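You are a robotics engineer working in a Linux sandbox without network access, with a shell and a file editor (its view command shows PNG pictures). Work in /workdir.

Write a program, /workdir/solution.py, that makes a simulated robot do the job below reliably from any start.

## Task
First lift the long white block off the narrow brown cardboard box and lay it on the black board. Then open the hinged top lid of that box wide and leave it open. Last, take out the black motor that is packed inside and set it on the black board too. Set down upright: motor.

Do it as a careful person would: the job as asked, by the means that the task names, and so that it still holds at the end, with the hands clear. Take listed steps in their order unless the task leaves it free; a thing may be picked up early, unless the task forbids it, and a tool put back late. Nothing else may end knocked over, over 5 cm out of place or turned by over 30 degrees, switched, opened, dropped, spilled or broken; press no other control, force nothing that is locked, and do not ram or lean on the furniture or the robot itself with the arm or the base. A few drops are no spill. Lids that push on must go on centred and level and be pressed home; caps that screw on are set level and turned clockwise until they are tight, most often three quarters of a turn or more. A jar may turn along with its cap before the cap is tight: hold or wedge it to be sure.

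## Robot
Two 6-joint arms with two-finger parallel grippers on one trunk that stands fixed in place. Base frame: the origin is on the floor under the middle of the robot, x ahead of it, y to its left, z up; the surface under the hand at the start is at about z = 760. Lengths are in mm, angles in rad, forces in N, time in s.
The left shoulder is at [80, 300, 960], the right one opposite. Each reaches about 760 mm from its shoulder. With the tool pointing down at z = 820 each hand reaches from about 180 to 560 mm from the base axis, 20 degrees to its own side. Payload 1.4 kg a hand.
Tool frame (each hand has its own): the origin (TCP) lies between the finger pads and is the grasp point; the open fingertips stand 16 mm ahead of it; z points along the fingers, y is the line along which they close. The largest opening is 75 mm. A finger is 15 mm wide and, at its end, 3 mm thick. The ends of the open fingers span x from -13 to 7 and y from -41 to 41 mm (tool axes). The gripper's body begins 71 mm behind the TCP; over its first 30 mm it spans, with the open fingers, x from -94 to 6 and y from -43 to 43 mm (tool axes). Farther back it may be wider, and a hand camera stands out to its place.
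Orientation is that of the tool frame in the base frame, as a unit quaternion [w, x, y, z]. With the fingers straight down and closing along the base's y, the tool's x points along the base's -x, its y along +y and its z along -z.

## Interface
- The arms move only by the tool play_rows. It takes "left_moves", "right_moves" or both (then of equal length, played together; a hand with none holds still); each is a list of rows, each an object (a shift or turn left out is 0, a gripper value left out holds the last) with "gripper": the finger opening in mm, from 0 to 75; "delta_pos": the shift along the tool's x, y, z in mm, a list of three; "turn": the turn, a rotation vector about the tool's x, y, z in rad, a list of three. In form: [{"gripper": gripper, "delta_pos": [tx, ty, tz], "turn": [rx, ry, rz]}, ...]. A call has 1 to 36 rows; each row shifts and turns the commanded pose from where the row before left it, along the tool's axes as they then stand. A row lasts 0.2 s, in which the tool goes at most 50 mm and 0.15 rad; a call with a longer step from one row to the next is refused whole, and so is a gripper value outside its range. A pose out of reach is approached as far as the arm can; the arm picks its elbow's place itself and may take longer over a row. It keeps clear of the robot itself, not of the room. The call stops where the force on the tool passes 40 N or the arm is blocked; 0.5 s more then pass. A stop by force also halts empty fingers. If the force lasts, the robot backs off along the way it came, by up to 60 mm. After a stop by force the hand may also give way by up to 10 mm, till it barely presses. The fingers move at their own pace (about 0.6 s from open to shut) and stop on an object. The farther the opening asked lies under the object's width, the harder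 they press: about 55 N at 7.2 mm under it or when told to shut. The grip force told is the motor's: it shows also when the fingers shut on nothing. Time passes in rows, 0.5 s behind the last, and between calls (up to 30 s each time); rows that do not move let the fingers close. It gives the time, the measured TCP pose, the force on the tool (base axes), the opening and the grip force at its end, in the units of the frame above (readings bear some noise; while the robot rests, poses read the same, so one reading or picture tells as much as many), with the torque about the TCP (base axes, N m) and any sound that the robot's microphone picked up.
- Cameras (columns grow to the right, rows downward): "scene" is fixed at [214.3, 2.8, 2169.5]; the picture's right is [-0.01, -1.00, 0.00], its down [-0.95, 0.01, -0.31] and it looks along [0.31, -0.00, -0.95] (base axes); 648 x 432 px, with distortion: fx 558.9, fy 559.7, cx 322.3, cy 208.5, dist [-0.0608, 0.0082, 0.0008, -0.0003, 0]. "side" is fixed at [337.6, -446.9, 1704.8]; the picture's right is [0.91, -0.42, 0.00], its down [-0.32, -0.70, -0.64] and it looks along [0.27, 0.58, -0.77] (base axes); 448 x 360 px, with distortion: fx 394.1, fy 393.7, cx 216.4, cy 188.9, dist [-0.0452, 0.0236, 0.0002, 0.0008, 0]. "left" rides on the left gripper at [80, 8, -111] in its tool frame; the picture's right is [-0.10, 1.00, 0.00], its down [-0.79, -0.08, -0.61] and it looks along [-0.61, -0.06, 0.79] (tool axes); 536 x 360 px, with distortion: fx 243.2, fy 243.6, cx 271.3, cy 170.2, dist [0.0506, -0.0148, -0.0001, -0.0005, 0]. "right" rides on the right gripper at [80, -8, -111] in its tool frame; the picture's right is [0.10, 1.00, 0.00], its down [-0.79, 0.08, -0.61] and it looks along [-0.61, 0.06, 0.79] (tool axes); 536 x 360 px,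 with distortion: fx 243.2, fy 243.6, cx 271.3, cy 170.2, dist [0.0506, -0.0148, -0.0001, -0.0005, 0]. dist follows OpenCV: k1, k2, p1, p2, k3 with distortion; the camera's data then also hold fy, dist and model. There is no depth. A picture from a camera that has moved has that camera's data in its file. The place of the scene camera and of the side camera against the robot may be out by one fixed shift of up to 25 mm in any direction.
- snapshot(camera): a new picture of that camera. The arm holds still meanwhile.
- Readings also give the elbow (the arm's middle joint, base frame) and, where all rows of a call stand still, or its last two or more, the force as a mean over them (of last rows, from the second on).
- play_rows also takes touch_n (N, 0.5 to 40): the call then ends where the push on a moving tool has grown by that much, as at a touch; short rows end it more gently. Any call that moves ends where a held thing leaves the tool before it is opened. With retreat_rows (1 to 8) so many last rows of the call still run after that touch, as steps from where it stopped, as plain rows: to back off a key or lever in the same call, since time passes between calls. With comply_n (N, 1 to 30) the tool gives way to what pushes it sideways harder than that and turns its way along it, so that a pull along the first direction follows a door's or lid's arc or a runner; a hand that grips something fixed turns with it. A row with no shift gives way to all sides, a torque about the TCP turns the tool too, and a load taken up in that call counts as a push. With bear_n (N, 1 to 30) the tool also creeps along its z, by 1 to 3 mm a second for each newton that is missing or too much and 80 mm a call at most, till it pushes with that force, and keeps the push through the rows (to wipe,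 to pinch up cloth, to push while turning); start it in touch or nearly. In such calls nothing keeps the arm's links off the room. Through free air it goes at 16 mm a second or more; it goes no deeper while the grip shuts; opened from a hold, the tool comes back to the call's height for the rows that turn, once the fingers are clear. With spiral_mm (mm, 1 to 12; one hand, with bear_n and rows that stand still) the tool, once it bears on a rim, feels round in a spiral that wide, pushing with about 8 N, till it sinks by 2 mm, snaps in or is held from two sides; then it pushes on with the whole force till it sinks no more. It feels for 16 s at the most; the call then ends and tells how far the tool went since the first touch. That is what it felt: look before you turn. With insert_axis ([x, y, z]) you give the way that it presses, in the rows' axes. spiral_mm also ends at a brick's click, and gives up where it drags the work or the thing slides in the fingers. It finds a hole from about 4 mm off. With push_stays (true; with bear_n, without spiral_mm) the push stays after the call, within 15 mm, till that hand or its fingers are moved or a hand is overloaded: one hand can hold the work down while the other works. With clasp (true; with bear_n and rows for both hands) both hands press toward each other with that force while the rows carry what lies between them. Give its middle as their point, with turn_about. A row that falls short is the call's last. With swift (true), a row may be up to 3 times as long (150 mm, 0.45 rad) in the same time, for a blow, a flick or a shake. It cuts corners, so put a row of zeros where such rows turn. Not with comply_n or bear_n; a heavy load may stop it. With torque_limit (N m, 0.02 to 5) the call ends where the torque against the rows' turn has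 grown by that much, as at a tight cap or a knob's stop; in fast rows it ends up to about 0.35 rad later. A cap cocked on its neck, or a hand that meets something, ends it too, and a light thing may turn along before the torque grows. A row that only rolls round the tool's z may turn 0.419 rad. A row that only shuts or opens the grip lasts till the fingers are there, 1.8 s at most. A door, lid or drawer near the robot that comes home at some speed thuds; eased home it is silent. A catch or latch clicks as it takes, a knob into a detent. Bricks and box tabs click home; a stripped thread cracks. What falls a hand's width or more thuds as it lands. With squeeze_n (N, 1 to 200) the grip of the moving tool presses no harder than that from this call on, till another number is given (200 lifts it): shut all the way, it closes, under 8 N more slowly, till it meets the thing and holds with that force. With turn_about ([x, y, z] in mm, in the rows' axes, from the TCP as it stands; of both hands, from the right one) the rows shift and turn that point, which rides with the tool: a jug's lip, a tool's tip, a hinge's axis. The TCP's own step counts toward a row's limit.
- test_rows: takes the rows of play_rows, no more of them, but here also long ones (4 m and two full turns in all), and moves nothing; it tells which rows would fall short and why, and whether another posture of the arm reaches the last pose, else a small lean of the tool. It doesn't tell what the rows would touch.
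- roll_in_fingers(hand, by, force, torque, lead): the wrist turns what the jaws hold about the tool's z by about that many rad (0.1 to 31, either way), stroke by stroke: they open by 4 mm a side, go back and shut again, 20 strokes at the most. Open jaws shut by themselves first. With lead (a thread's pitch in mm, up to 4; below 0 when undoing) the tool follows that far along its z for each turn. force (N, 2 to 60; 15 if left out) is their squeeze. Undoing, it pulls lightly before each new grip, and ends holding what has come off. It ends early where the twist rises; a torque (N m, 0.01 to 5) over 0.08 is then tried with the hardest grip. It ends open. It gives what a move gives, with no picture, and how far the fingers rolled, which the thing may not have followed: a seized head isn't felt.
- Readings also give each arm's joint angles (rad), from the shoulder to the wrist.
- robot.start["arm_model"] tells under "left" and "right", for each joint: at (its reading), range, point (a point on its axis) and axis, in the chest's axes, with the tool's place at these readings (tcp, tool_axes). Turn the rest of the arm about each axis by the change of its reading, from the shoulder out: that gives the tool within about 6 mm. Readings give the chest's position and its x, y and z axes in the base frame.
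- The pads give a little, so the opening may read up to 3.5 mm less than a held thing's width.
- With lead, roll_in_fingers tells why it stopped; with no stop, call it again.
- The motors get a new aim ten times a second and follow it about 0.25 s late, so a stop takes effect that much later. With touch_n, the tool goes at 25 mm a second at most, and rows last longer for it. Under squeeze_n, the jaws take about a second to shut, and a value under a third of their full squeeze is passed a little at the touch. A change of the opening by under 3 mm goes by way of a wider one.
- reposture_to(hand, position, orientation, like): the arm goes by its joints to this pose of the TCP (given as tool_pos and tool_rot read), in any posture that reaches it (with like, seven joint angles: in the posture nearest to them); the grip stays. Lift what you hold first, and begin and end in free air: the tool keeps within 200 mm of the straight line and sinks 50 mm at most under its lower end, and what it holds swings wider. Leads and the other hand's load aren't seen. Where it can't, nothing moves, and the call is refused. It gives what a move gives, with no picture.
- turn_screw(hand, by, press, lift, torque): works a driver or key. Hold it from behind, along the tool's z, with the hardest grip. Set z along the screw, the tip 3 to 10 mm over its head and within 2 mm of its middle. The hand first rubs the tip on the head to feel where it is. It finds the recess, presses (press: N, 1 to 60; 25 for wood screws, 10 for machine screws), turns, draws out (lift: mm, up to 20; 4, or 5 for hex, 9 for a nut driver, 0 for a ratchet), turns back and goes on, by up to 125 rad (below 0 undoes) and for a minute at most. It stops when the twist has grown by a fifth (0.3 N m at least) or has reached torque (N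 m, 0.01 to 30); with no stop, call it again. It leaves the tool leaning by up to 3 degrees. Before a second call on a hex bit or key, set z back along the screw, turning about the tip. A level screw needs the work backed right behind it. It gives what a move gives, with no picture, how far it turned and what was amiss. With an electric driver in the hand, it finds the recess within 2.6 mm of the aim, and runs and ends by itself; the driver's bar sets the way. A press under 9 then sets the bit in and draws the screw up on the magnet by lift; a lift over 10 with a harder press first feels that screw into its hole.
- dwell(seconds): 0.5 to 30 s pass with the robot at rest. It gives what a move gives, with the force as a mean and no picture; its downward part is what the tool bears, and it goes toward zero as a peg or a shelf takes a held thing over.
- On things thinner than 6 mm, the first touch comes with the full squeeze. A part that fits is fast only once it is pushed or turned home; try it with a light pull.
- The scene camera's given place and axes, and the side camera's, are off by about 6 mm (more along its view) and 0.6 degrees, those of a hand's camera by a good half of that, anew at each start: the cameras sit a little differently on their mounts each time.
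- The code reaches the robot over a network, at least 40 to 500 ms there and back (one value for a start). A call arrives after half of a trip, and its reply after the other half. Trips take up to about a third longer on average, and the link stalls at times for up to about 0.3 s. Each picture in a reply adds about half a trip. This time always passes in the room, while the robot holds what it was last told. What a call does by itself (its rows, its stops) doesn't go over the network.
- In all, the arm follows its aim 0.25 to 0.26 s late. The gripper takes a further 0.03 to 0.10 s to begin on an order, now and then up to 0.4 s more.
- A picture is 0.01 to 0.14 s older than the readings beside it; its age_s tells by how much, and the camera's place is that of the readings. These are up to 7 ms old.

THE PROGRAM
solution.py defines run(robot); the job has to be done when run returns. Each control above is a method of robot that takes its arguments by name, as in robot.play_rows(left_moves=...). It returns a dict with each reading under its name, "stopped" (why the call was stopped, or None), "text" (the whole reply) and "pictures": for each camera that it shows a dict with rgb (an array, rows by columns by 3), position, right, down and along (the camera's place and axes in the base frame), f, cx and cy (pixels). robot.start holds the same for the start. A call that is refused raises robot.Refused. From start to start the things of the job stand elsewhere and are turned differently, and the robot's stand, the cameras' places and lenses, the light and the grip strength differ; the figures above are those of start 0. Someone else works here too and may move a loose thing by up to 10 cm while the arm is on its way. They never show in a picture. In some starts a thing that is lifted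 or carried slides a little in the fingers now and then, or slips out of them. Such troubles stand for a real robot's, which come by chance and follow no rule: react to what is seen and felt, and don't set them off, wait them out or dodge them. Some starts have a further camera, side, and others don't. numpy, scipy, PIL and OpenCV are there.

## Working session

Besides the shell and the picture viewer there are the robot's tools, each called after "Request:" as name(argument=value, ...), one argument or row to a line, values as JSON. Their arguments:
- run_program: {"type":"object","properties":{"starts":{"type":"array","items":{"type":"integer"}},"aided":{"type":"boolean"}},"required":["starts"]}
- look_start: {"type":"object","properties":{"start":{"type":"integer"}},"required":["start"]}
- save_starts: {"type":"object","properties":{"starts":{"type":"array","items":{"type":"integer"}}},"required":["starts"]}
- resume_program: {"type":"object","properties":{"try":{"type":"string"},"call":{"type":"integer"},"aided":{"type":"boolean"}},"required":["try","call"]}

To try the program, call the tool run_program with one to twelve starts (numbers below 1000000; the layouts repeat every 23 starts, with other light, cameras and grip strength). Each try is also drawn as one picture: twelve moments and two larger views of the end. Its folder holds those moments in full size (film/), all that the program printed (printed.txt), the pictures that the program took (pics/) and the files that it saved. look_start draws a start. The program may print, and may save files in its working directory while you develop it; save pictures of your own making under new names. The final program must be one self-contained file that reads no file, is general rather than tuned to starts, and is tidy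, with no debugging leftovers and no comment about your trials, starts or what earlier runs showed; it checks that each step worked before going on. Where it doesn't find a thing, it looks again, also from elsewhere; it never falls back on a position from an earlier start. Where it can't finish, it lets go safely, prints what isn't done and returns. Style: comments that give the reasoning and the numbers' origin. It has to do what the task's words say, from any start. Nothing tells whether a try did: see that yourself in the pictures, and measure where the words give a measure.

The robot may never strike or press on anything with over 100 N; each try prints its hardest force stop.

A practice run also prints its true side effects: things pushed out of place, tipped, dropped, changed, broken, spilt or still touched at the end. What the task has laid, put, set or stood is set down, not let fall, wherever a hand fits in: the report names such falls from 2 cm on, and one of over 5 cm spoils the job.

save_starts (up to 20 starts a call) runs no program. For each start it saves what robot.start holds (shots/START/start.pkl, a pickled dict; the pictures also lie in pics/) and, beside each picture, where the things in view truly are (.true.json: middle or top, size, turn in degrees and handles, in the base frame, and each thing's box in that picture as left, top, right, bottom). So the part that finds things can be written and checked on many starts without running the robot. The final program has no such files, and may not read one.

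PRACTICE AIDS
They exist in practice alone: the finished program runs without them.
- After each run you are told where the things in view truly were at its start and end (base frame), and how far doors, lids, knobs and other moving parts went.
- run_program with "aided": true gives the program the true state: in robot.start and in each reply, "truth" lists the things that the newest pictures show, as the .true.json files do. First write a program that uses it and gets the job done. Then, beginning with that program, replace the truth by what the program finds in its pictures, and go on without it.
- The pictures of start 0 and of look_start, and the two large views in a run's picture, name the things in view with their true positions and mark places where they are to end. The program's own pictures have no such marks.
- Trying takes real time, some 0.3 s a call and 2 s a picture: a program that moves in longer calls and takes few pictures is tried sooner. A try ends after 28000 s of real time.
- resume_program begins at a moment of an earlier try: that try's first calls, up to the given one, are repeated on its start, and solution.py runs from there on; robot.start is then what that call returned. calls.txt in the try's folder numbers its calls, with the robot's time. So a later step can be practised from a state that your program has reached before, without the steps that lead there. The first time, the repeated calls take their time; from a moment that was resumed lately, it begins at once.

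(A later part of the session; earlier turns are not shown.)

```bash
cd /workdir && ls && cat p0_head.py p1_vision.py
```

```text
build.sh
calib2.py
calib_fingers.py
cam.py
data.py
dbg.py
devbase.py
devvis.py
e1.py
e2.py
e3.py
e4.py
e5.py
e6.py
e7.py
e8.py
e9.py
ed.py
kin.py
log.txt
mk.sh
mont.py
off.py
old
p0_head.py
p1_vision.py
p2_arm.py
p3_job.py
pics
pushstat.py
runs
shots
solution.py
start0
summ.py
t1.py
t10.py
t11.py
t12.py
t13.py
t14.py
t15.py
t16.py
t17.py
t18.py
t19.py
t2.py
t3.py
t4.py
t5.py
t6.py
t7.py
t8.py
t9.py
tool_list.py
v
vis.py
x1.py
x2.py
x3.py
x4.py
x5.py
x6.py
"""Block off the box and on to the board, lid wide open, motor out and on to the board.

The left arm does all of it. The fixed camera tells roughly where box and board are. The hand
camera then fits the outline of each thing just before it is touched, because the arm's readings
are some millimetres and degrees out while lid and shaft leave only two or three millimetres.

Lengths are in mm and angles in degrees. The pose of a thing is (x, y, z of its foot, yaw), in
the base frame as the arm reads it.
"""
from collections import namedtuple
from itertools import combinations, product

import cv2
import numpy as np
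from scipy.ndimage import map_coordinates
from scipy.optimize import least_squares
from scipy.spatial import cKDTree
from scipy.spatial.transform import Rotation

# Sizes of the things (length, width, height).
BOX = (196, 71, 113)            # walls only; the lid is hinged at the far end
CARD = 2                        # thickness of the lid
FLAP = 16                       # tuck flap under the lid's free end
BLOCK = (118, 24, 16)
BLOCK_TIPPED = (118, 16, 24)    # after a fall it may rest on a narrow side
BOARD = (378, 312, 17)
MOTOR = (42, 42, 47)            # body only
MOTOR_TIPPED = (47, 42, 42)     # on its side, with the shaft along x
BOSS, SHAFT = 2, 20             # how far these stand out of the motor's bright plate
CAP = 8                         # thickness of that plate and of its twin at the rear
BOX_FLOOR = 3
TABLE = 760                     # from the robot's data; the hand camera corrects it

TIP = np.array([6.5, 0, 16])    # the point of the wedge-shaped fingers, in the tool frame
WIDE = 75                       # largest opening
UP = np.array([0, 0, 1.0])


class Unfinished(Exception):
    """A step can't be completed."""


def spin(vector):
    return Rotation.from_rotvec(np.radians(vector)).as_matrix()


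def turn(axis, angle):
    return spin(angle * np.eye(3)['xyz'.index(axis)])


def at(pose, points):
    """Points of a thing's own frame in the base frame."""
    return pose[:3] + np.asarray(points, float) @ turn('z', pose[3]).T


def within(pose, points):
    """Points of the base frame in a thing's own frame."""
    return (np.asarray(points, float) - pose[:3]) @ turn('z', pose[3])


def wrap(angle, period):
    return (angle + period / 2) % period - period / 2


def ramp(value, low, high):
    return np.clip((value - low) / (high - low), 0, 1)


def cuboid(xs, ys, zs):
    return np.array(list(product(xs, ys, zs)), float)


def corners(size):
    return cuboid((-0.5, 0.5), (-0.5, 0.5), (0, 1)) * size


def grid(size, step):
    """Points all over a rectangle, its edges included."""
    xs, ys = (np.linspace(-side / 2, side / 2, int(side / step) + 1) for side in size[:2])
    return cuboid(xs, ys, [0])


# ---------------------------------------------------------------------------- pictures

class View:
    """A picture and the pose of its camera. A correction of its tilt turns it about pivot."""

    def __init__(self, picture, place, axes, pivot=None):
        self.rgb = picture['rgb'].astype(np.float32)
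        self.focal = np.array([picture['f'], picture.get('fy', picture['f'])])
        self.centre = np.array([picture['cx'], picture['cy']])
        self.dist = picture.get('dist', np.zeros(5))
        self.place, self.axes = place, axes
        self.pivot = place if pivot is None else pivot
        self.clear = np.zeros(self.rgb.shape[:2], np.uint8)
        self.clear[3:-3, 3:-3] = 1

    def pixel(self, points):
        local = (points - self.place) @ self.axes
        # The limits keep points far outside the picture from folding back into it.
        depth = np.maximum(local[..., 2], 1)
        x, y = (np.clip(local[..., i] / depth, -1.6, 1.6) for i in (0, 1))
        k1, k2, p1, p2, k3 = self.dist
        r = np.minimum(x * x + y * y, 2.5)
        gain = 1 + r * (k1 + r * (k2 + r * k3))
        bent = [x * gain + 2 * p1 * x * y + p2 * (r + 2 * x * x),
                y * gain + 2 * p2 * x * y + p1 * (r + 2 * y * y)]
        return np.stack(bent, -1) * self.focal + self.centre

    def hide(self, corners, margin=4):
        """Leave out what a convex body with these corners covers."""
        hull = cv2.convexHull(np.int32(self.pixel(corners)))
        cv2.fillConvexPoly(self.clear, hull, 0)
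        cv2.polylines(self.clear, [hull], True, 0, 2 * margin)

    def straighten(self, change):
        self.place = self.pivot + spin(change) @ (self.place - self.pivot)
        self.axes = spin(change) @ self.axes

    def shows(self, pixels):
        return sample(self.clear, pixels, 0) > 0


def sample(image, pixels, order=1):
    return map_coordinates(image, [pixels[..., 1], pixels[..., 0]], order=order, mode='nearest')


# Each material gives two maps. The first says from 0 to 1 how likely a pixel is of it and guides
# the search; the second is linear in the colours, so that an edge lies where it changes fastest.
# Typical colours: card (240, 205, 155), table (50, 38, 30), board (62, 65, 65), white is neutral.

def card(rgb):
    r, g, b = rgb.transpose(2, 0, 1)
    return ramp(g, 70, 110) * (0.5 + 0.5 * ramp(r - b, 15, 40)), (r + g) / 2 - 0.2 * b


def white(rgb):
    r, g, b = rgb.transpose(2, 0, 1)
    return ramp(b / (r + 1), 0.72, 0.94) * ramp(b, 85, 125), b - 0.6 * r


def slate(rgb):
    r, g, b = cv2.GaussianBlur(rgb, (0, 0), 1).transpose(2, 0, 1)
    likely = ramp((g + b - 2 * r) / (2 * g + 1), -0.3, 0.25) * ramp(g, 28, 45) * ramp(g, 140, 110)
    return likely, 100 * likely


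def changed(rgb):
    """For the difference of two pictures."""
    size = np.linalg.norm(rgb, axis=2)
    return ramp(size, 10, 30), size


# An edge runs from a to b and has the thing on the side opposite to out. With the normals of its
# two faces given, it counts only where it is part of the silhouette. A slit is a thin dark line.
Edge = namedtuple('Edge', 'a b out count faces slit', defaults=((UP, -UP), False))


class Outline:
    """Points along the edges of a thing, in its own frame, and what the thing is made of.

    A search begins by comparing places span mm inside and outside; that must fit into the thing.
    """

    def __init__(self, material, edges, span=15):
        self.material, self.span = material, span
        self.edge = np.repeat(np.arange(len(edges)), [e.count for e in edges])
        a, b, self.out, _, self.faces, slit = (np.array(v, float)[self.edge] for v in zip(*edges))
        self.slit = slit > 0
        # The last 4 % at either end are left out, as corners are rounded.
        share = np.concatenate([(np.arange(e.count) + 0.5) / e.count for e in edges])
        self.points = a + (b - a) * (0.04 + 0.92 * share)[:, None]
        self.along = (b - a) / np.linalg.norm(b - a, axis=1, keepdims=True)


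def top_edges(size, counts, corner=0):
    """The four edges of a cuboid's top."""
    x, y, z = size[0] / 2, size[1] / 2, size[2]
    edges = []
    for s in (1, -1):
        edges.append(Edge((corner - x, s * y, z), (x - corner, s * y, z), (0, s, 0), counts[0]))
        edges.append(Edge((s * x, corner - y, z), (s * x, y - corner, z), (s, 0, 0), counts[1]))
    return edges


def silhouette_edges(size, spacing):
    """The twelve edges of a cuboid."""
    half, edges = np.diag(size) / 2, []
    for i in range(3):
        j, k = (i + 1) % 3, (i + 2) % 3
        for s, t in ((1, 1), (1, -1), (-1, 1), (-1, -1)):
            middle = half[2] + s * half[j] + t * half[k]
            faces = s * np.eye(3)[j], t * np.eye(3)[k]
            edges.append(Edge(middle - half[i], middle + half[i], sum(faces),
                              round(size[i] / spacing), faces))
    return edges


def sleeve_edges(size):
    """Where the block's white skin ends: at its silhouette, or 2 mm down a dark end that shows."""
    edges = [edge for edge in silhouette_edges(size, 7) if edge.out[2] > 0 or not edge.out[0]]
    for s in (1, -1):
        x, y, z = s * size[0] / 2, size[1] / 2, size[2] - 2
        edges.append(Edge((x, -y, z), (x, y, z), -UP, 6, ((s, 0, 0), (0, 0, 0))))
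    return edges


def cap_edges():
    """The two bright strips on top of a motor that lies on its side; its corners are cut off."""
    shifts = [np.array([s * (MOTOR_TIPPED[0] - CAP) / 2, 0, 0]) for s in (1, -1)]
    return [edge._replace(a=edge.a + shift, b=edge.b + shift) for shift in shifts
            for edge in top_edges((CAP, MOTOR_TIPPED[1] - 6, MOTOR_TIPPED[2]), (2, 8))]


def finger_edges():
    """Ends and outer edges (y, z) of the open fingers' flat face, measured in the hand camera."""
    edges, faces = [], ((1, 0, 0), (-1, 0, 0))
    for s, profile in ((1, ((41.4, 13.8), (45.8, -11), (62.3, -50), (62.2, -62))),
                       (-1, ((41.3, 13.8), (45.6, -11), (63.8, -54), (63.6, -62)))):
        line = [(TIP[0], s * y, z) for y, z in profile]
        edges += [Edge(a, b, (0, s, 0), n, faces) for a, b, n in zip(line, line[1:], (10, 10, 4))]
        edges.append(Edge((TIP[0], s * 39.6, 16.1), (TIP[0], s * 40.6, 16.1), UP, 5, faces))
    return edges


def on_lid(angle, radius, side=0.0, under=0.0):
    """A point of the lid, in the box's frame; radius counts from the hinge."""
    hinge = np.array([BOX[0] / 2, 0, BOX[2] + CARD / 2])
    return hinge + turn('y', angle) @ [-radius, side, -under]


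# A slit shows between the front wall and the shut lid, 2.5 mm behind the wall's outer face.
LID_LENGTH = BOX[0] - 2.5
SLIT = Edge(on_lid(0, LID_LENGTH, -32, 0.5), on_lid(0, LID_LENGTH, 32, 0.5), (-1, 0, 0), 14,
            slit=True)
SHUT_BOX = Outline(card, silhouette_edges((*BOX[:2], BOX[2] + CARD), 8) + [SLIT])
# With the lid up, the front wall's rim stands against the shaded inside, and the far wall's rim no
# longer against the background.
RIM = Edge((CARD - BOX[0] / 2, -28, BOX[2]), (CARD - BOX[0] / 2, 28, BOX[2]), (1, 0, 0), 10)
OPEN_BOX = Outline(card, [e for e in silhouette_edges(BOX, 8) if tuple(e.out) != (1, 0, 1)] + [RIM])
BOARD_TOP = Outline(slate, top_edges(BOARD, (24, 20)), span=30)
BLOCK_FLAT = Outline(white, sleeve_edges(BLOCK), span=10)
BLOCK_ON_EDGE = Outline(white, sleeve_edges(BLOCK_TIPPED), span=8)
MOTOR_TOP = Outline(white, top_edges(MOTOR, (10, 10), corner=5), span=10)
MOTOR_SIDE = Outline(white, cap_edges(), span=5)
FINGERS = Outline(changed, finger_edges(), span=3)


def project(view, outline, state):
    """Pixels of an outline's points, their outward normals and which of them can be seen.

    A state is a pose and two more angles that correct the view's tilt; many may be given at once.
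    """
    tilt = spin(state[..., [4, 5, 3]] * [1, 1, 0])
    axes = tilt @ spin(state[..., 3:4] * UP)
    origin = view.pivot + np.einsum('...ij,...j->...i', tilt, state[..., :3] - view.pivot)
    pixels, ahead, outside = (
        view.pixel(origin[..., None, :] + (outline.points + shift) @ axes.swapaxes(-1, -2))
        for shift in (0, outline.along, outline.out))
    normals = (ahead - pixels)[..., ::-1] * [-1, 1]
    normals *= np.sign(((outside - pixels) * normals).sum(-1, keepdims=True))
    normals /= np.linalg.norm(normals, axis=-1, keepdims=True) + 1e-9
    eye = np.einsum('...i,...ij->...j', view.place - origin, axes)[..., None, :] - outline.points
    facing = np.einsum('...ni,nki->...nk', eye, outline.faces) > 0
    return pixels, normals, facing[..., 0] != facing[..., 1]


def slopes(view, outline, state, scale):
    """How many pixels each point moves across its edge when a value changes by its scale."""
    pixels, normals, _ = project(view, outline, state + np.vstack([0 * scale, np.diag(scale) / 100]))
    return ((pixels[1:] - pixels[0]) * normals[0]).sum(-1).T * 100


def search(view, outline, guess, spread, count=5000):
    """The state within guess +- spread whose outline best parts the material from the rest.

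    The best of many drawn states are varied round by round, each time by about as many pixels as
    that round's span, over which the contrast across the edges is taken.
    """
    likely = outline.material(view.rgb)[0]
    random = np.random.default_rng(0)
    states = guess + random.uniform(-1, 1, (count, 6)) * spread
    first = outline.span * view.focal[0] / np.linalg.norm(guess[:3] - view.place)
    for span in np.geomspace(max(first, 4), 2.5, 6):
        soft = cv2.GaussianBlur(likely, (0, 0), span / 2.5)
        scores = []
        for part in np.array_split(states, len(states) // 500):
            pixels, normals, rim = project(view, outline, part)
            rim &= ~outline.slit
            inner, outer = (sample(soft, pixels + s * span * normals, 0) for s in (-1, 1))
            # A hidden point speaks neither for a state nor against it.
            contrast = np.where(view.shows(pixels), inner - outer, 0.1)
            scores.append((contrast * rim).sum(1) / rim.sum(1))
        best = states[np.argsort(-np.concatenate(scores))[:40]]
        moves = slopes(view, outline, best[0], spread) / span
        scatter = np.linalg.inv(4 * moves.T @ moves / len(moves) + 8 * np.eye(6))
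        varied = best[random.integers(0, len(best), 1000)]
        varied = varied + random.multivariate_normal(np.zeros(6), scatter, 1000) * spread
        states = np.vstack([best, np.clip(varied, guess - spread, guess + spread)])
    return best[0]


def find_edges(image, pixels, normals, slit, reach):
    """How far along each normal the clearest edge lies, within reach pixels, and its contrast."""
    offsets = np.arange(-reach - 3, reach + 3.01, 0.25)
    lines = pixels[:, None] + normals[:, None] * offsets[:, None]
    across = normals[:, None, ::-1] * [-1, 1]
    profile = sum(sample(image, lines + k * across) for k in (-1.5, 0, 1.5)) / 3
    step = profile[:, 8:-16] - profile[:, 16:-8]
    dip = np.minimum(profile[:, :-24], profile[:, 24:]) - profile[:, 12:-12]
    contrast, offsets = np.where(slit[:, None], dip, step), offsets[12:-12]
    peak = (contrast * (1 - 0.4 * (offsets / reach) ** 2)).argmax(1)
    top = contrast[np.arange(len(peak)), peak]
    weight = np.maximum(contrast - 0.6 * top[:, None], 0)
    weight *= np.abs(offsets - offsets[peak, None]) <= 1.5
    return weight @ offsets / (weight.sum(1) + 1e-9), top


SURE = 0.6                      # share of an outline that must be found where it is expected
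CERTAIN = 0.72                  # and in a wide search, where look-alikes come to about 0.55


# found tells for each point whether it lies on an edge, seen whether it is in view at all.
class Fit(namedtuple('Fit', 'pose tilt found seen')):
    def share(self):
        """The share of the outline that was found; a few points in view prove little."""
        return self.found.sum() / max(self.seen.sum(), 20)


def refine(view, outline, state, guess, spread, reaches):
    """Draw the outline on to the picture's edges. guess +- spread holds what they leave open."""
    image = outline.material(view.rgb)[1]
    for reach in reaches:
        pixels, normals, rim = project(view, outline, state)
        gaps, contrast = find_edges(image, pixels, normals, outline.slit, reach)
        seen = rim & view.shows(pixels)
        # A contrast of 9 is about three times the cameras' grain.
        clear = seen & (contrast > 9) & view.shows(pixels + normals * gaps[:, None])
        moves = slopes(view, outline, state, spread)
        # Reweighted least squares: points far from the others' verdict lose their say.
        width, step = max(0.6, reach / 4), np.zeros(6)
        for loose in (8, 4, 2, 1, 1, 1):
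            weight = clear / (1 + ((gaps - moves @ step) / (loose * width)) ** 2) / width ** 2
            step = np.linalg.solve(moves.T * weight @ moves + 2 * np.eye(6),
                                   moves.T @ (weight * gaps) + 2 * (guess - state) / spread)
        state = state + step * spread
    return Fit(state[:4], state[4:], clear & (np.abs(gaps - moves @ step) < 1.5), seen)


def locate(view, outline, pose, spread, wide=False):
    """Fit an outline near a pose; spread is for x, y, z, yaw and tilt. If wide, search first."""
    guess, spread = np.r_[pose, 0, 0], np.r_[spread, spread[-1]].astype(float)
    if wide:
        state = search(view, outline, guess, spread)
        return refine(view, outline, state, guess, spread, (5, 4, 3, 2, 2))
    return refine(view, outline, guess, guess, spread, (14, 8, 5, 3, 2, 2))


def track(view, outline, pose, near, far):
    """Fit an outline close by; unless nearly all of it is there, see if it is better farther off."""
    fit = locate(view, outline, pose, near)
    if fit.share() < 0.85:
        other = locate(view, outline, pose, far, True)
        if other.share() > max(CERTAIN, fit.share() + 0.1) and other.found.sum() >= fit.found.sum():
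            return other
    return fit


def white_patches(view, level, area):
    """Middles of the white patches of about this area, taken to lie at this level."""
    step = 2
    points = np.dstack(np.broadcast_arrays(*np.ogrid[250:750:step, -330:480:step], level))
    pixels = view.pixel(points)
    mask = np.uint8(view.shows(pixels) & (sample(white(view.rgb)[0], pixels) > 0.5))
    # This takes away the white leads on the table, which are 5 mm thick, but not the motor's caps.
    mask = cv2.morphologyEx(mask, cv2.MORPH_OPEN, np.ones((3, 3)))
    count, labels = cv2.connectedComponents(mask)
    patches = (points[labels == label] for label in range(1, count))
    return [patch.mean(0) for patch in patches if 0.08 < len(patch) * step ** 2 / area < 3.5]


def shaft_end(view, pose):
    """Which way along x the shaft of a lying motor points. The body may hide it at the far end."""
    near = np.sign(within(pose, view.place)[0])
    lines = cuboid(near * (MOTOR_TIPPED[0] / 2 + np.arange(8, SHAFT, 2)), np.arange(-4, 5),
                   [MOTOR_TIPPED[2] / 2]).reshape(-1, 9, 3)
    # The shaft's glint is about 150 brighter than the board or the table.
    contrast = np.ptp(sample(view.rgb[..., 2], view.pixel(at(pose, lines))), axis=1)
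    return near if np.median(contrast) > 50 else -near
```

```bash
cd /workdir && cat p2_arm.py
```

```text
# ---------------------------------------------------------------------------- the arm

def attitude(heading, lean, roll=0):
    """Tool axes for fingers that point down, then lean forward by lean and to the left by roll."""
    return turn('z', heading) @ turn('x', roll) @ turn('y', -lean) @ np.diag([-1.0, 1, -1])


def gripper_parts(opening):
    """Corners of the two fingers and the body, in the tool frame, from their outline on camera."""
    finger = np.array([(7, 0, 16), (7, 4, 16), (0, 0, 16), (-13, 0, -2), (-62, 0, -62),
                       (7, 8, -11), (7, 26, -52), (7, 26, -70), (7, 0, -70), (-40, 26, -70)], float)
    finger[:, 1] += opening / 2
    return finger, finger * [1, -1, 1], cuboid((7, -60), (-46, 46), (-62, -110))


def hand_points(opening):
    """Points all over the gripper, and over its camera; from the tip and in the tool's axes."""
    wrist = cuboid((7, -94), (-46, 46), (-71, -170))
    # A 42 mm square case round the camera's given place, and its bracket.
    side = ((97, -98), (63, -124), (111, -116), (77, -142), (7, -150), (7, -170))
    camera = [(x, y, z) for x, z in side for y in (-15, 31)]
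    return [np.vstack([np.linspace(a, b, 12) for part in parts for a, b in combinations(part, 2)]) - TIP
            for parts in ((*gripper_parts(opening), wrist), [camera])]


class Arm:
    """The left arm, steered by the point midway between its fingertips."""

    def __init__(self, robot):
        self.robot, self.reading = robot, robot.start
        # How the hand is truly turned against its reading; this stays much the same in the tool
        # frame from pose to pose, so the pictures of the box can measure it.
        self.twist = np.eye(3)
        picture = robot.start['pictures']['left']
        self.mount = ((picture['position'] - self.tcp) @ self.axes,
                      self.axes.T @ camera_axes(picture))
        self.model = {key: np.array(value) for key, value in robot.start['arm_model']['left'].items()
                      if key in ('at', 'range', 'point', 'axis', 'tcp', 'tool_axes')}
        self.chest = np.array(robot.start['chest position'])
        self.shoulder = self.chest + self.model['point'][0]
        # Every joint keeps 0.06 rad from its stops, and the elbow stays bent by 0.5 rad: nearer to
        # straight, its friction reads as a force of tens of newtons and stops the moves.
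        self.limits = self.model['range'] + [0.06, -0.06]
        upper, fore = np.diff(self.model['point'][2:5], axis=0)
        bend = np.arccos(upper @ fore / np.linalg.norm(upper) / np.linalg.norm(fore))
        self.limits[3, 0] = self.model['at'][3] - bend + 0.5

    @property
    def tcp(self):
        return np.array(self.reading['left_tool_pos'])

    @property
    def axes(self):
        return tool_axes(self.reading['left_tool_rot']) @ self.twist

    @property
    def tip(self):
        return self.tcp + self.axes @ TIP

    @property
    def heading(self):
        return np.degrees(np.arctan2(-self.axes[0, 1], self.axes[1, 1]))

    @property
    def lean(self):
        return np.degrees(np.arctan2(-self.axes[2, 0], -self.axes[2, 2]))

    @property
    def opening(self):
        return self.reading['left_opening']

    def reaches(self, tip, axes):
        """Whether the arm's model gets there within the limits."""
        model = self.model
        free = np.nonzero(self.limits[:, 0] < self.limits[:, 1])[0]
        low, high = self.limits[free].T

        def miss(angles):
            turns = Rotation.from_rotvec(model['axis'][free] * (angles - model['at'][free])[:, None])
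            place, frame = model['tcp'], model['tool_axes'].T @ self.twist
            for point, matrix in zip(model['point'][free][::-1], turns.as_matrix()[::-1]):
                place, frame = point + matrix @ (place - point), matrix @ frame
            return np.r_[self.chest + place + frame @ TIP - tip, 200 * (frame - axes).ravel()]

        first = np.clip(model['at'][free], low + 0.01, high - 0.01)
        return least_squares(miss, first, bounds=(low, high), ftol=1e-3, max_nfev=25).cost < 0.5

    def play(self, rows, **options):
        self.reading = self.robot.play_rows(left_moves=rows, **options)
        return not self.reading['stopped']

    def move(self, tip, axes=None, pace=30, opening=None):
        """Go straight there at pace mm a row. False if the call was stopped.

        The rows count from the measured pose, so each move also makes up for what the soft joints
        left over from the last.
        """
        start = self.axes
        axes = start if axes is None else axes
        shift = tip - axes @ TIP - self.tcp
        swing = Rotation.from_matrix(self.twist @ start.T @ axes @ self.twist.T).as_rotvec()
        count = int(np.ceil(max(np.linalg.norm(shift) / pace, np.linalg.norm(swing) / 0.11, 1)))
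        rows = []
        for i in range(count):
            frame = start @ self.twist.T @ spin(np.degrees(swing) * i / count)
            rows.append({'delta_pos': (shift @ frame / count).tolist(),
                         'turn': (swing / count).tolist()})
        if opening is not None:
            rows[0]['gripper'] = opening
        return all(self.play(rows[i:i + 36]) for i in range(0, count, 36))

    def creep(self, level):
        """Sink to a level in steps too small to overshoot much, or until something holds it up.

        The joints stick over about 6 mm of height, so 10 mm without effect mean a touch; at about
        0.7 N/mm that is a gentle one. The last row takes the strain off again. After a free
        descent 2 mm of it must go, or the hand slips on when the fingers move.
        """
        start, strain = self.tip[2], 0
        while self.tip[2] > level + 0.5 and strain < 10:
            before = self.tip[2]
            step = np.clip(0.7 * (before - level), 1.2, 3)
            self.move(self.tip - step * UP)
            strain = max(strain + step - (before - self.tip[2]), 0)
        if start > level + 0.5:
            self.move(self.tip + (2 if strain < 10 else strain) * UP)

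    def grip(self, opening, squeeze=200):
        self.play([{'gripper': opening}], squeeze_n=squeeze)

    def view(self):
        picture = self.robot.snapshot(camera='left')['pictures']['left']
        place, axes = self.mount
        view = View(picture, self.tcp + self.axes @ place, self.axes @ axes, self.tcp)
        for part in gripper_parts(self.opening):
            view.hide(self.tcp + part @ self.axes.T)
        return view

    def find_mount(self):
        """Measure where the hand camera truly sits; its given place is out by up to 10 mm.

        The fingers may be darker or lighter than what is behind them, but they are all that
        changes between a picture with them shut and one with them open.
        """
        views = []
        for opening in (0, WIDE):
            self.grip(opening)
            views.append(View(self.robot.snapshot(camera='left')['pictures']['left'], *self.mount))
        shut, view = views
        view.rgb -= shut.rgb * np.median((view.rgb + 1) / (shut.rgb + 1))    # the exposure adapts
        fit = locate(view, FINGERS, np.zeros(4), (12, 12, 12, 0.5, 0.5), True)
        if fit.share() < 0.8:
            return False
        view.straighten(-np.r_[fit.tilt, 0])
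        self.mount = within(fit.pose, view.place), turn('z', -fit.pose[3]) @ view.axes
        return True

    def straighten(self, change):
        """Take over that the hand is truly turned by this much more, about the base's axes."""
        self.twist = self.twist @ spin(change @ self.axes)


def tool_axes(quaternion):
    return Rotation.from_quat(np.roll(quaternion, -1)).as_matrix()


def camera_axes(picture):
    """The given axes are rounded; this makes them square again."""
    u, _, v = np.linalg.svd(np.array([picture['right'], picture['down'], picture['along']]).T)
    return u @ v
```

```bash
cd /workdir && sed -n 1,340p p3_job.py
```

```text
# ---------------------------------------------------------------------------- the job

# A thing in one of the ways it can rest. holds: where the fingertips may go, in its own frame, the
# best first. ready: the opening on the way there. widths: what the opening may read when it is
# held (the pads give by up to 3.5 mm). skew: how far askew the fingers may close on it.
Thing = namedtuple('Thing', 'name outline size holds ready widths squeeze skew')
# The block is soft foam: 12 N dent it by about 3 mm, 30 N would halve its width. Held in the
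# middle it hangs level; the other holds serve where that is out of reach or too near the box.
# They lie below its foot, so that the fingers sink until they touch what it lies on.
FLAT_BLOCK = Thing('block', BLOCK_FLAT, BLOCK, [(x, 0, -3) for x in (0, -15, -30, -45)],
                   44, (5, 28), 12, 45)
TIPPED_BLOCK = FLAT_BLOCK._replace(outline=BLOCK_ON_EDGE, size=BLOCK_TIPPED)
# The fingers are too thick to pass between the motor's body and the walls, so they take its 5 mm
# shaft, as low as the boss allows.
STANDING_MOTOR = Thing('motor', MOTOR_TOP, (*MOTOR[:2], MOTOR[2] + SHAFT),
                       [(0, 0, MOTOR[2] + BOSS + 1.5)], 14, (2, 7), 200, 45)
# If it has fallen over, the end of its shaft is pinched so lightly that it swings upright when it
# is lifted.
LYING_MOTOR = Thing('motor', MOTOR_SIDE, MOTOR_TIPPED,
                    [(MOTOR_TIPPED[0] / 2 + SHAFT - 4, 0, MOTOR_TIPPED[2] / 2 - 6)], 20, (2, 9), 8, 15)
WAYS = {'block': (FLAT_BLOCK, TIPPED_BLOCK), 'motor': (STANDING_MOTOR, LYING_MOTOR)}

# Spreads of a fit (x, y, z, yaw, tilt). From pose to pose the readings' error changes by about
# STEADY; somebody may also have moved the thing by 100 mm.
STEADY = (5, 5, 4, 1.5, 1.2)
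MOVED = (115, 115, 4, 40, 1.2)
OVER_ALL = TABLE + BOX[2] + 60  # a height at which the hand may go anywhere

PINCH = 177                     # radius from the hinge at which the lid is pinched
AJAR = 28                       # the pinch holds to about 40 degrees
LID_WIDE = 125                  # its stop is at 150


class Job:
    def __init__(self, robot):
        self.robot, self.arm = robot, Arm(robot)
        self.box = self.board = None
        self.lid = 0
        self.taken = np.zeros((0, 3))   # what lies on the board, in the board's frame
        self.held = None                # the thing in the fingers,
        self.hold = self.lean = None    # the tip's place in its frame and the hand's lean
        self.placed = {}                # thing and pose, by name, of what has been set down

    # ------------------------------------------------------------------------ getting about

    def bearing(self, point):
        x, y, _ = point - self.arm.shoulder
        return np.degrees(np.arctan2(y, x))

    def drawn_in(self, tip, axes):
        """The nearest point toward the robot that the arm reaches."""
        for back in range(0, 360, 12):
            if self.arm.reaches(tip - [back, 0, 0], axes):
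                return tip - [back, 0, 0]
        raise Unfinished('a place is out of reach')

    def travel(self, tip, axes, opening=None):
        """Take the empty hand there over the top of everything on the table."""
        arm, stops = self.arm, []
        if arm.tip[2] < OVER_ALL - 15:
            stops.append((np.r_[arm.tip[:2], OVER_ALL], arm.axes, 30, None))
        if tip[2] < OVER_ALL - 15 and np.linalg.norm((tip - arm.tip)[:2]) > 40:
            stops.append((np.r_[tip[:2], OVER_ALL], axes, 40, opening))
        for place, frame, *rest in stops + [(tip, axes, 40, opening)]:
            if not arm.move(self.drawn_in(place, frame), frame, *rest):
                raise Unfinished('the arm was stopped on its way')

    def withdraw(self):
        """Set down whatever is still held, right where it is, and take the hand away."""
        if self.held and self.holds():
            self.arm.creep(self.box[2])
        self.let_go(max(self.arm.opening + 10, 14))
        self.travel(self.arm.shoulder + [300, 0, 30], attitude(0, 10), WIDE)

    # ------------------------------------------------------------------------ box and board

    def fixed_views(self):
        for camera in ('scene', 'side'):
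            if camera in self.robot.start['pictures']:
                picture = self.robot.snapshot(camera=camera)['pictures'][camera]
                yield View(picture, np.array(picture['position']), camera_axes(picture))

    def find_box_and_board(self):
        """Both from one fixed camera, so that they share its error of up to 25 mm."""
        for _ in range(3):
            for view in self.fixed_views():
                # The spreads cover what the left arm can reach.
                box = locate(view, SHUT_BOX, [540, 200, TABLE, 0], (200, 250, 0.1, 90, 0.01), True)
                board = locate(view, BOARD_TOP, [500, 0, TABLE, 0], (200, 300, 0.1, 90, 0.01), True)
                # The box's shaded sides are lost against the table, so less is asked of it.
                if box.share() > 0.4 and board.share() > SURE:
                    self.box, self.board, self.taken = box.pose, board.pose, self.taken[:0]
                    view.hide(at(self.box, corners(BOX)))
                    self.note_taken(view)
                    return
            # The arm may be in the way: swing it outward.
            self.travel(self.arm.shoulder + turn('z', 35) @ (self.arm.tip - self.arm.shoulder),
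                        turn('z', 35) @ self.arm.axes)
        raise Unfinished('the box and the board were not found')

    def calibrate(self):
        """Find the hand camera's mount, with the fingers held up against wall and ceiling."""
        arm = self.arm
        for heading, lean in ((30, 88), (55, 85), (0, 88), (15, 100)):
            # In front of the shoulder, high enough for the camera, which now hangs below the hand.
            tip = arm.shoulder + turn('z', heading) @ [430, 0, 160]
            self.travel(tip, attitude(heading, lean), 0)
            if arm.find_mount():
                return
        raise Unfinished('the hand camera does not see its own fingers')

    def face_box(self, back=0):
        """From here the hand camera sees the whole box below the open fingers."""
        tip = at(self.box, [-115 - back, 0, 235 + back / 2])
        self.travel(tip, attitude(self.box[3], 16), WIDE)

    def align_with_box(self):
        """Tie the fixed camera's findings to the arm's readings, and measure the hand's twist."""
        arm = self.arm
        for back in (0, 50):
            self.face_box(back)
            # The fixed camera is out by up to 25 mm and the hand by up to 6 degrees.
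            fit = locate(arm.view(), SHUT_BOX, self.box, (50, 50, 12, 10, 7), True)
            if fit.share() > CERTAIN:
                break
        else:
            return False
        if fit.found[SHUT_BOX.slit].mean() < 0.5:
            return False
        # The box stands level and the fixed camera has its yaw to a degree, so whatever else the
        # fit shows is the hand's doing.
        arm.straighten(-np.r_[fit.tilt, 0])
        error = self.box[3] - fit.pose[3]
        arm.straighten(error * UP)
        shift = np.r_[arm.tcp + turn('z', error) @ (fit.pose[:3] - arm.tcp) - self.box[:3], 0]
        self.box, self.board = self.box + shift, self.board + shift
        return True

    def survey(self):
        # The idle right hand starts beside the board, where the left one needs room.
        step = np.array([-10, -35, 20]) @ tool_axes(self.robot.start['right_tool_rot'])
        self.robot.play_rows(right_moves=[{'delta_pos': step.tolist()}] * 6)
        self.find_box_and_board()
        self.calibrate()
        for _ in range(3):
            if self.align_with_box():
                return
            self.travel(self.arm.shoulder + [330, 60, 60], attitude(10, 10))
            self.find_box_and_board()
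        raise Unfinished("the hand camera did not find the box, with the lid's free end near")

    def below_lid(self, view):
        """A lid that is ajar covers the far half of the rims."""
        if 0 < self.lid < 90:
            view.hide(at(self.box, cuboid((-15, BOX[0] / 2), (-45, 45), [BOX[2]])))
        return view

    def see_box(self, view, anywhere=False):
        """Bring the box's pose and the hand's twist up to date. False if it isn't there."""
        outline = OPEN_BOX if self.lid else SHUT_BOX
        self.below_lid(view)
        fit = (track(view, outline, self.box, STEADY, MOVED) if anywhere
               else locate(view, outline, self.box, STEADY))
        # From beside the box a shaded side wall shows, and the fit may take its top for its foot.
        # That gives a rough place but a false tilt.
        ahead = abs(within(fit.pose, view.place)[1]) < BOX[1] / 2
        if fit.share() < SURE or (ahead and np.abs(fit.tilt).max() > 4):
            return False
        self.box = fit.pose
        if ahead:
            view.straighten(-np.r_[fit.tilt, 0])
            self.arm.straighten(-np.r_[fit.tilt, 0])
        if self.lid > 90:
            view.hide(at(self.box, corners((0, *BOX[1:])) - [BOX[0] / 2 - CARD, 0, 0]))
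        return True

    def view_of_box(self):
        """Stand before the box, wherever it is by now, and return the view."""
        for back in (0, 0, 60, 0, 120, 0, 0):
            self.face_box(back)
            view, before = self.arm.view(), self.box
            if self.see_box(view, True) and not back and np.linalg.norm(self.box - before) < 15:
                return view
        raise Unfinished('the box was lost from sight')

    def note_taken(self, view):
        """All that may lie on the board is light; the board itself stays under 110."""
        points = grid(np.subtract(BOARD, 24), 5) + BOARD[2] * UP
        pixels = view.pixel(at(self.board, points))
        light = view.shows(pixels) & (sample(view.rgb[..., 1], pixels) > 135)
        self.taken = np.vstack([self.taken, points[light]])

    def see_board(self, view):
        """Follow the board if it has been moved; the view must already leave out what is held."""
        view.hide(at(self.box, corners(BOX)))
        pose = np.r_[self.board[:2], self.box[2], self.board[3]]
        fit = track(view, BOARD_TOP, pose, (8, 8, 4, 2, 2), (115, 115, 6, 40, 3))
        if fit.share() < SURE:
            return False
        self.board = fit.pose
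        self.note_taken(view)
        return True

    def on_board(self, points):
        return (np.abs(within(self.board, points)[..., :2]) < np.divide(BOARD[:2], 2)).all()

    def in_box(self, point):
        return (np.abs(within(self.box, point) - BOX[2] / 2 * UP) < np.add(BOX, [0, 0, -10]) / 2).all()

    def board_side(self):
        return np.sign(within(self.box, self.board[:3])[1])

    # ------------------------------------------------------------------------ finding things

    def spot(self, name, view, guesses, reach):
        """The best match within reach (x, y) of the guessed feet, as (thing, pose), or None."""
        best, found = CERTAIN, None
        for guess, thing in product(guesses, WAYS[name]):
            fit = locate(view, thing.outline, np.r_[guess, 0], (*reach, 3, 90, 0.3), True)
            if fit.share() > best:
                # An outline's two ends are alike; its x is taken to point away from the robot.
                bearing = self.bearing(fit.pose[:3])
                fit.pose[3] = bearing + wrap(fit.pose[3] - bearing, 180)
                if thing is LYING_MOTOR:
                    end = shaft_end(view, fit.pose)
                    thing = thing._replace(holds=np.multiply(thing.holds, [end, 1, 1]))
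                best, found = fit.share(), (thing, fit.pose)
        return found

    def look_at_box(self, name):
        view = self.view_of_box()
        level = BOX[2] + CARD if name == 'block' else BOX_FLOOR
        found = self.spot(name, view, [at(self.box, level * UP)], (110, 60))
        if found is None and name == 'motor':
            # From farther forward the front wall hides less of the inside.
            self.travel(at(self.box, [-10, 0, 160]), attitude(self.box[3], 16), WIDE)
            view = self.arm.view()
            self.see_box(view)
            found = self.spot(name, view, [at(self.box, [-40, 0, level])], (50, 25))
        return found

    def look_round(self, name, near=()):
        """Look over these places, then over the board and the table all round the box."""
        side = self.board_side()
        tour = at(self.box, [(-40, 130 * side, 0), (-40, 290 * side, 0), (-200, 0, 0),
                             (-40, -130 * side, 0)])
        for back, place in [*product((45, 110), near), *product((45, 110), tour)]:
            heading = self.bearing(place) / 2
            tip = np.r_[place[:2], self.box[2] + 130] + turn('z', heading) @ [-back, 0, back]
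            self.travel(tip, attitude(heading, 14), WIDE)
            view = self.arm.view()
            self.see_board(view)
            for other, (thing, pose) in self.placed.items():
                if other != name:
                    view.hide(at(pose, corners(thing.size)))
            length, width, height = WAYS[name][0].size
            patches = white_patches(view, self.box[2] + BOARD[2] + height, length * width)
            # Other white things lie farther off than a fall from the box can take it.
            seeds = [*near, *(patch for patch in patches if self.on_board(patch)
                              or np.linalg.norm(patch - self.box[:3]) < 260)]
            feet = [np.r_[seed[:2], self.box[2] + BOARD[2] * self.on_board(seed)] for seed in seeds]
            found = self.spot(name, view, feet, (40, 40))
            if found:
                return found
        return None

    def follow(self, thing, pose):
        """Look at the thing again from where the hand is now. None if it is no longer there."""
        view, local = self.arm.view(), within(self.box, pose[:3])
        # In the box the front wall may hide the motor; then it is where the box says.
        boxed = self.in_box(pose[:3] + 10 * UP) and self.see_box(view)
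        pose = np.r_[at(self.box, local), pose[3]]
        fit = locate(view, thing.outline, pose, (6, 6, 3, 4, 0.3))
        if fit.share() > SURE and np.linalg.norm((fit.pose - pose)[:3]) < 18:
            return fit.pose
        return pose if boxed else None

    # ------------------------------------------------------------------------ picking up

    def clearance(self, tip, axes, parts):
        """How far the hand's parts keep from the walls. Each stays wholly on one side of them."""
        inside, gaps = self.in_box(tip), []
        for points in parts:
            local = within(self.box, tip + points @ axes.T)
            out = np.maximum(np.abs(local[:, 0]) - BOX[0] / 2, np.abs(local[:, 1]) - BOX[1] / 2)
            sides = (out, -out - CARD) if inside else (out,)
            gaps.append(max(np.maximum(apart, local[:, 2] - BOX[2]).min() for apart in sides))
        return min(gaps)

    def plan_grip(self, thing, pose):
        """The least awkward grip in reach and clear of the box: (hold, axes, opening).

        Far places are reached only with the fingers leaning forward; beyond 44 degrees the camera
        would come within 40 mm of the fingertips' level. Fingers that close askew turn the light
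        block into line. A roll to the side lets the hand work next to a wall.
        """
        along = self.box[3] if thing is STANDING_MOTOR else pose[3]
        on_lid_top = pose[2] > self.box[2] + BOX[2] - 15
        grips = []
        for skew in range(-thing.skew, thing.skew + 1, 15):
            opening = thing.ready + abs(skew) / 2
            parts = hand_points(opening)
            # The fingers lean, so the middle of their pads is over a point 4 mm ahead of the tips.
            holds = np.array(thing.holds) + turn('z', along + skew - pose[3]) @ [-4, 0, 0]
            for lean, roll in product(range(8, 45, 3), (0, -6, 6, -12, 12, -20, 20, -30, 30)):
                axes = attitude(along + skew, lean, roll)
                for rank, hold in enumerate(holds):
                    gap = 99 if on_lid_top else self.clearance(at(pose, hold), axes, parts)
                    cost = 5 * rank + abs(skew) / 2 + abs(lean - 23) / 3 + abs(roll)
                    if gap > -3:
                        grips.append((cost + 3 * max(10 - gap, 0), hold, axes, opening))
        # Out of the box the motor must rise 135 mm, and up there the arm reaches less far. So the
        # lift may drift back, at a cost, but not to within 35 mm of the front wall.
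        rises = [np.array([0, 0, 30])]
        if self.in_box(pose[:3] + 10 * UP):
            most = max(within(self.box, pose[:3])[0] + BOX[0] / 2 - 35, 0)
            rises = [np.array([-drift, 0, BOX[2] + 22]) for drift in np.linspace(0, most, 4)]
        plans = [(cost - rise[0] / 6, rise, *grip) for cost, *grip in grips for rise in rises]
        for _, rise, hold, axes, opening in sorted(plans, key=lambda plan: plan[0]):
            if all(self.arm.reaches(at(pose, hold) + shift, axes) for shift in (rise, 0)):
                return hold, axes, opening
        raise Unfinished(f'the {thing.name} lies where the hand cannot take it')

    def pick(self, thing, pose):
        """Close in on the thing, looking again after every move, and grip it."""
        arm = self.arm
        hold, axes, opening = self.plan_grip(thing, pose)
        over = (thing.size[2] - hold[2] + 8) * UP       # the tips then are 8 mm over its top
        first = at(pose, hold) + over
        first[2] = max(first[2], self.box[2] + BOX[2]) + 35
        self.travel(first, axes, opening)
        pose = self.follow(thing, pose)
        if pose is None:
            return False
        for _ in range(6):
            if not arm.move(at(pose, hold) + over, axes, 12):
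                return False
            pose = self.follow(thing, pose)
            if pose is None:
                return False
```

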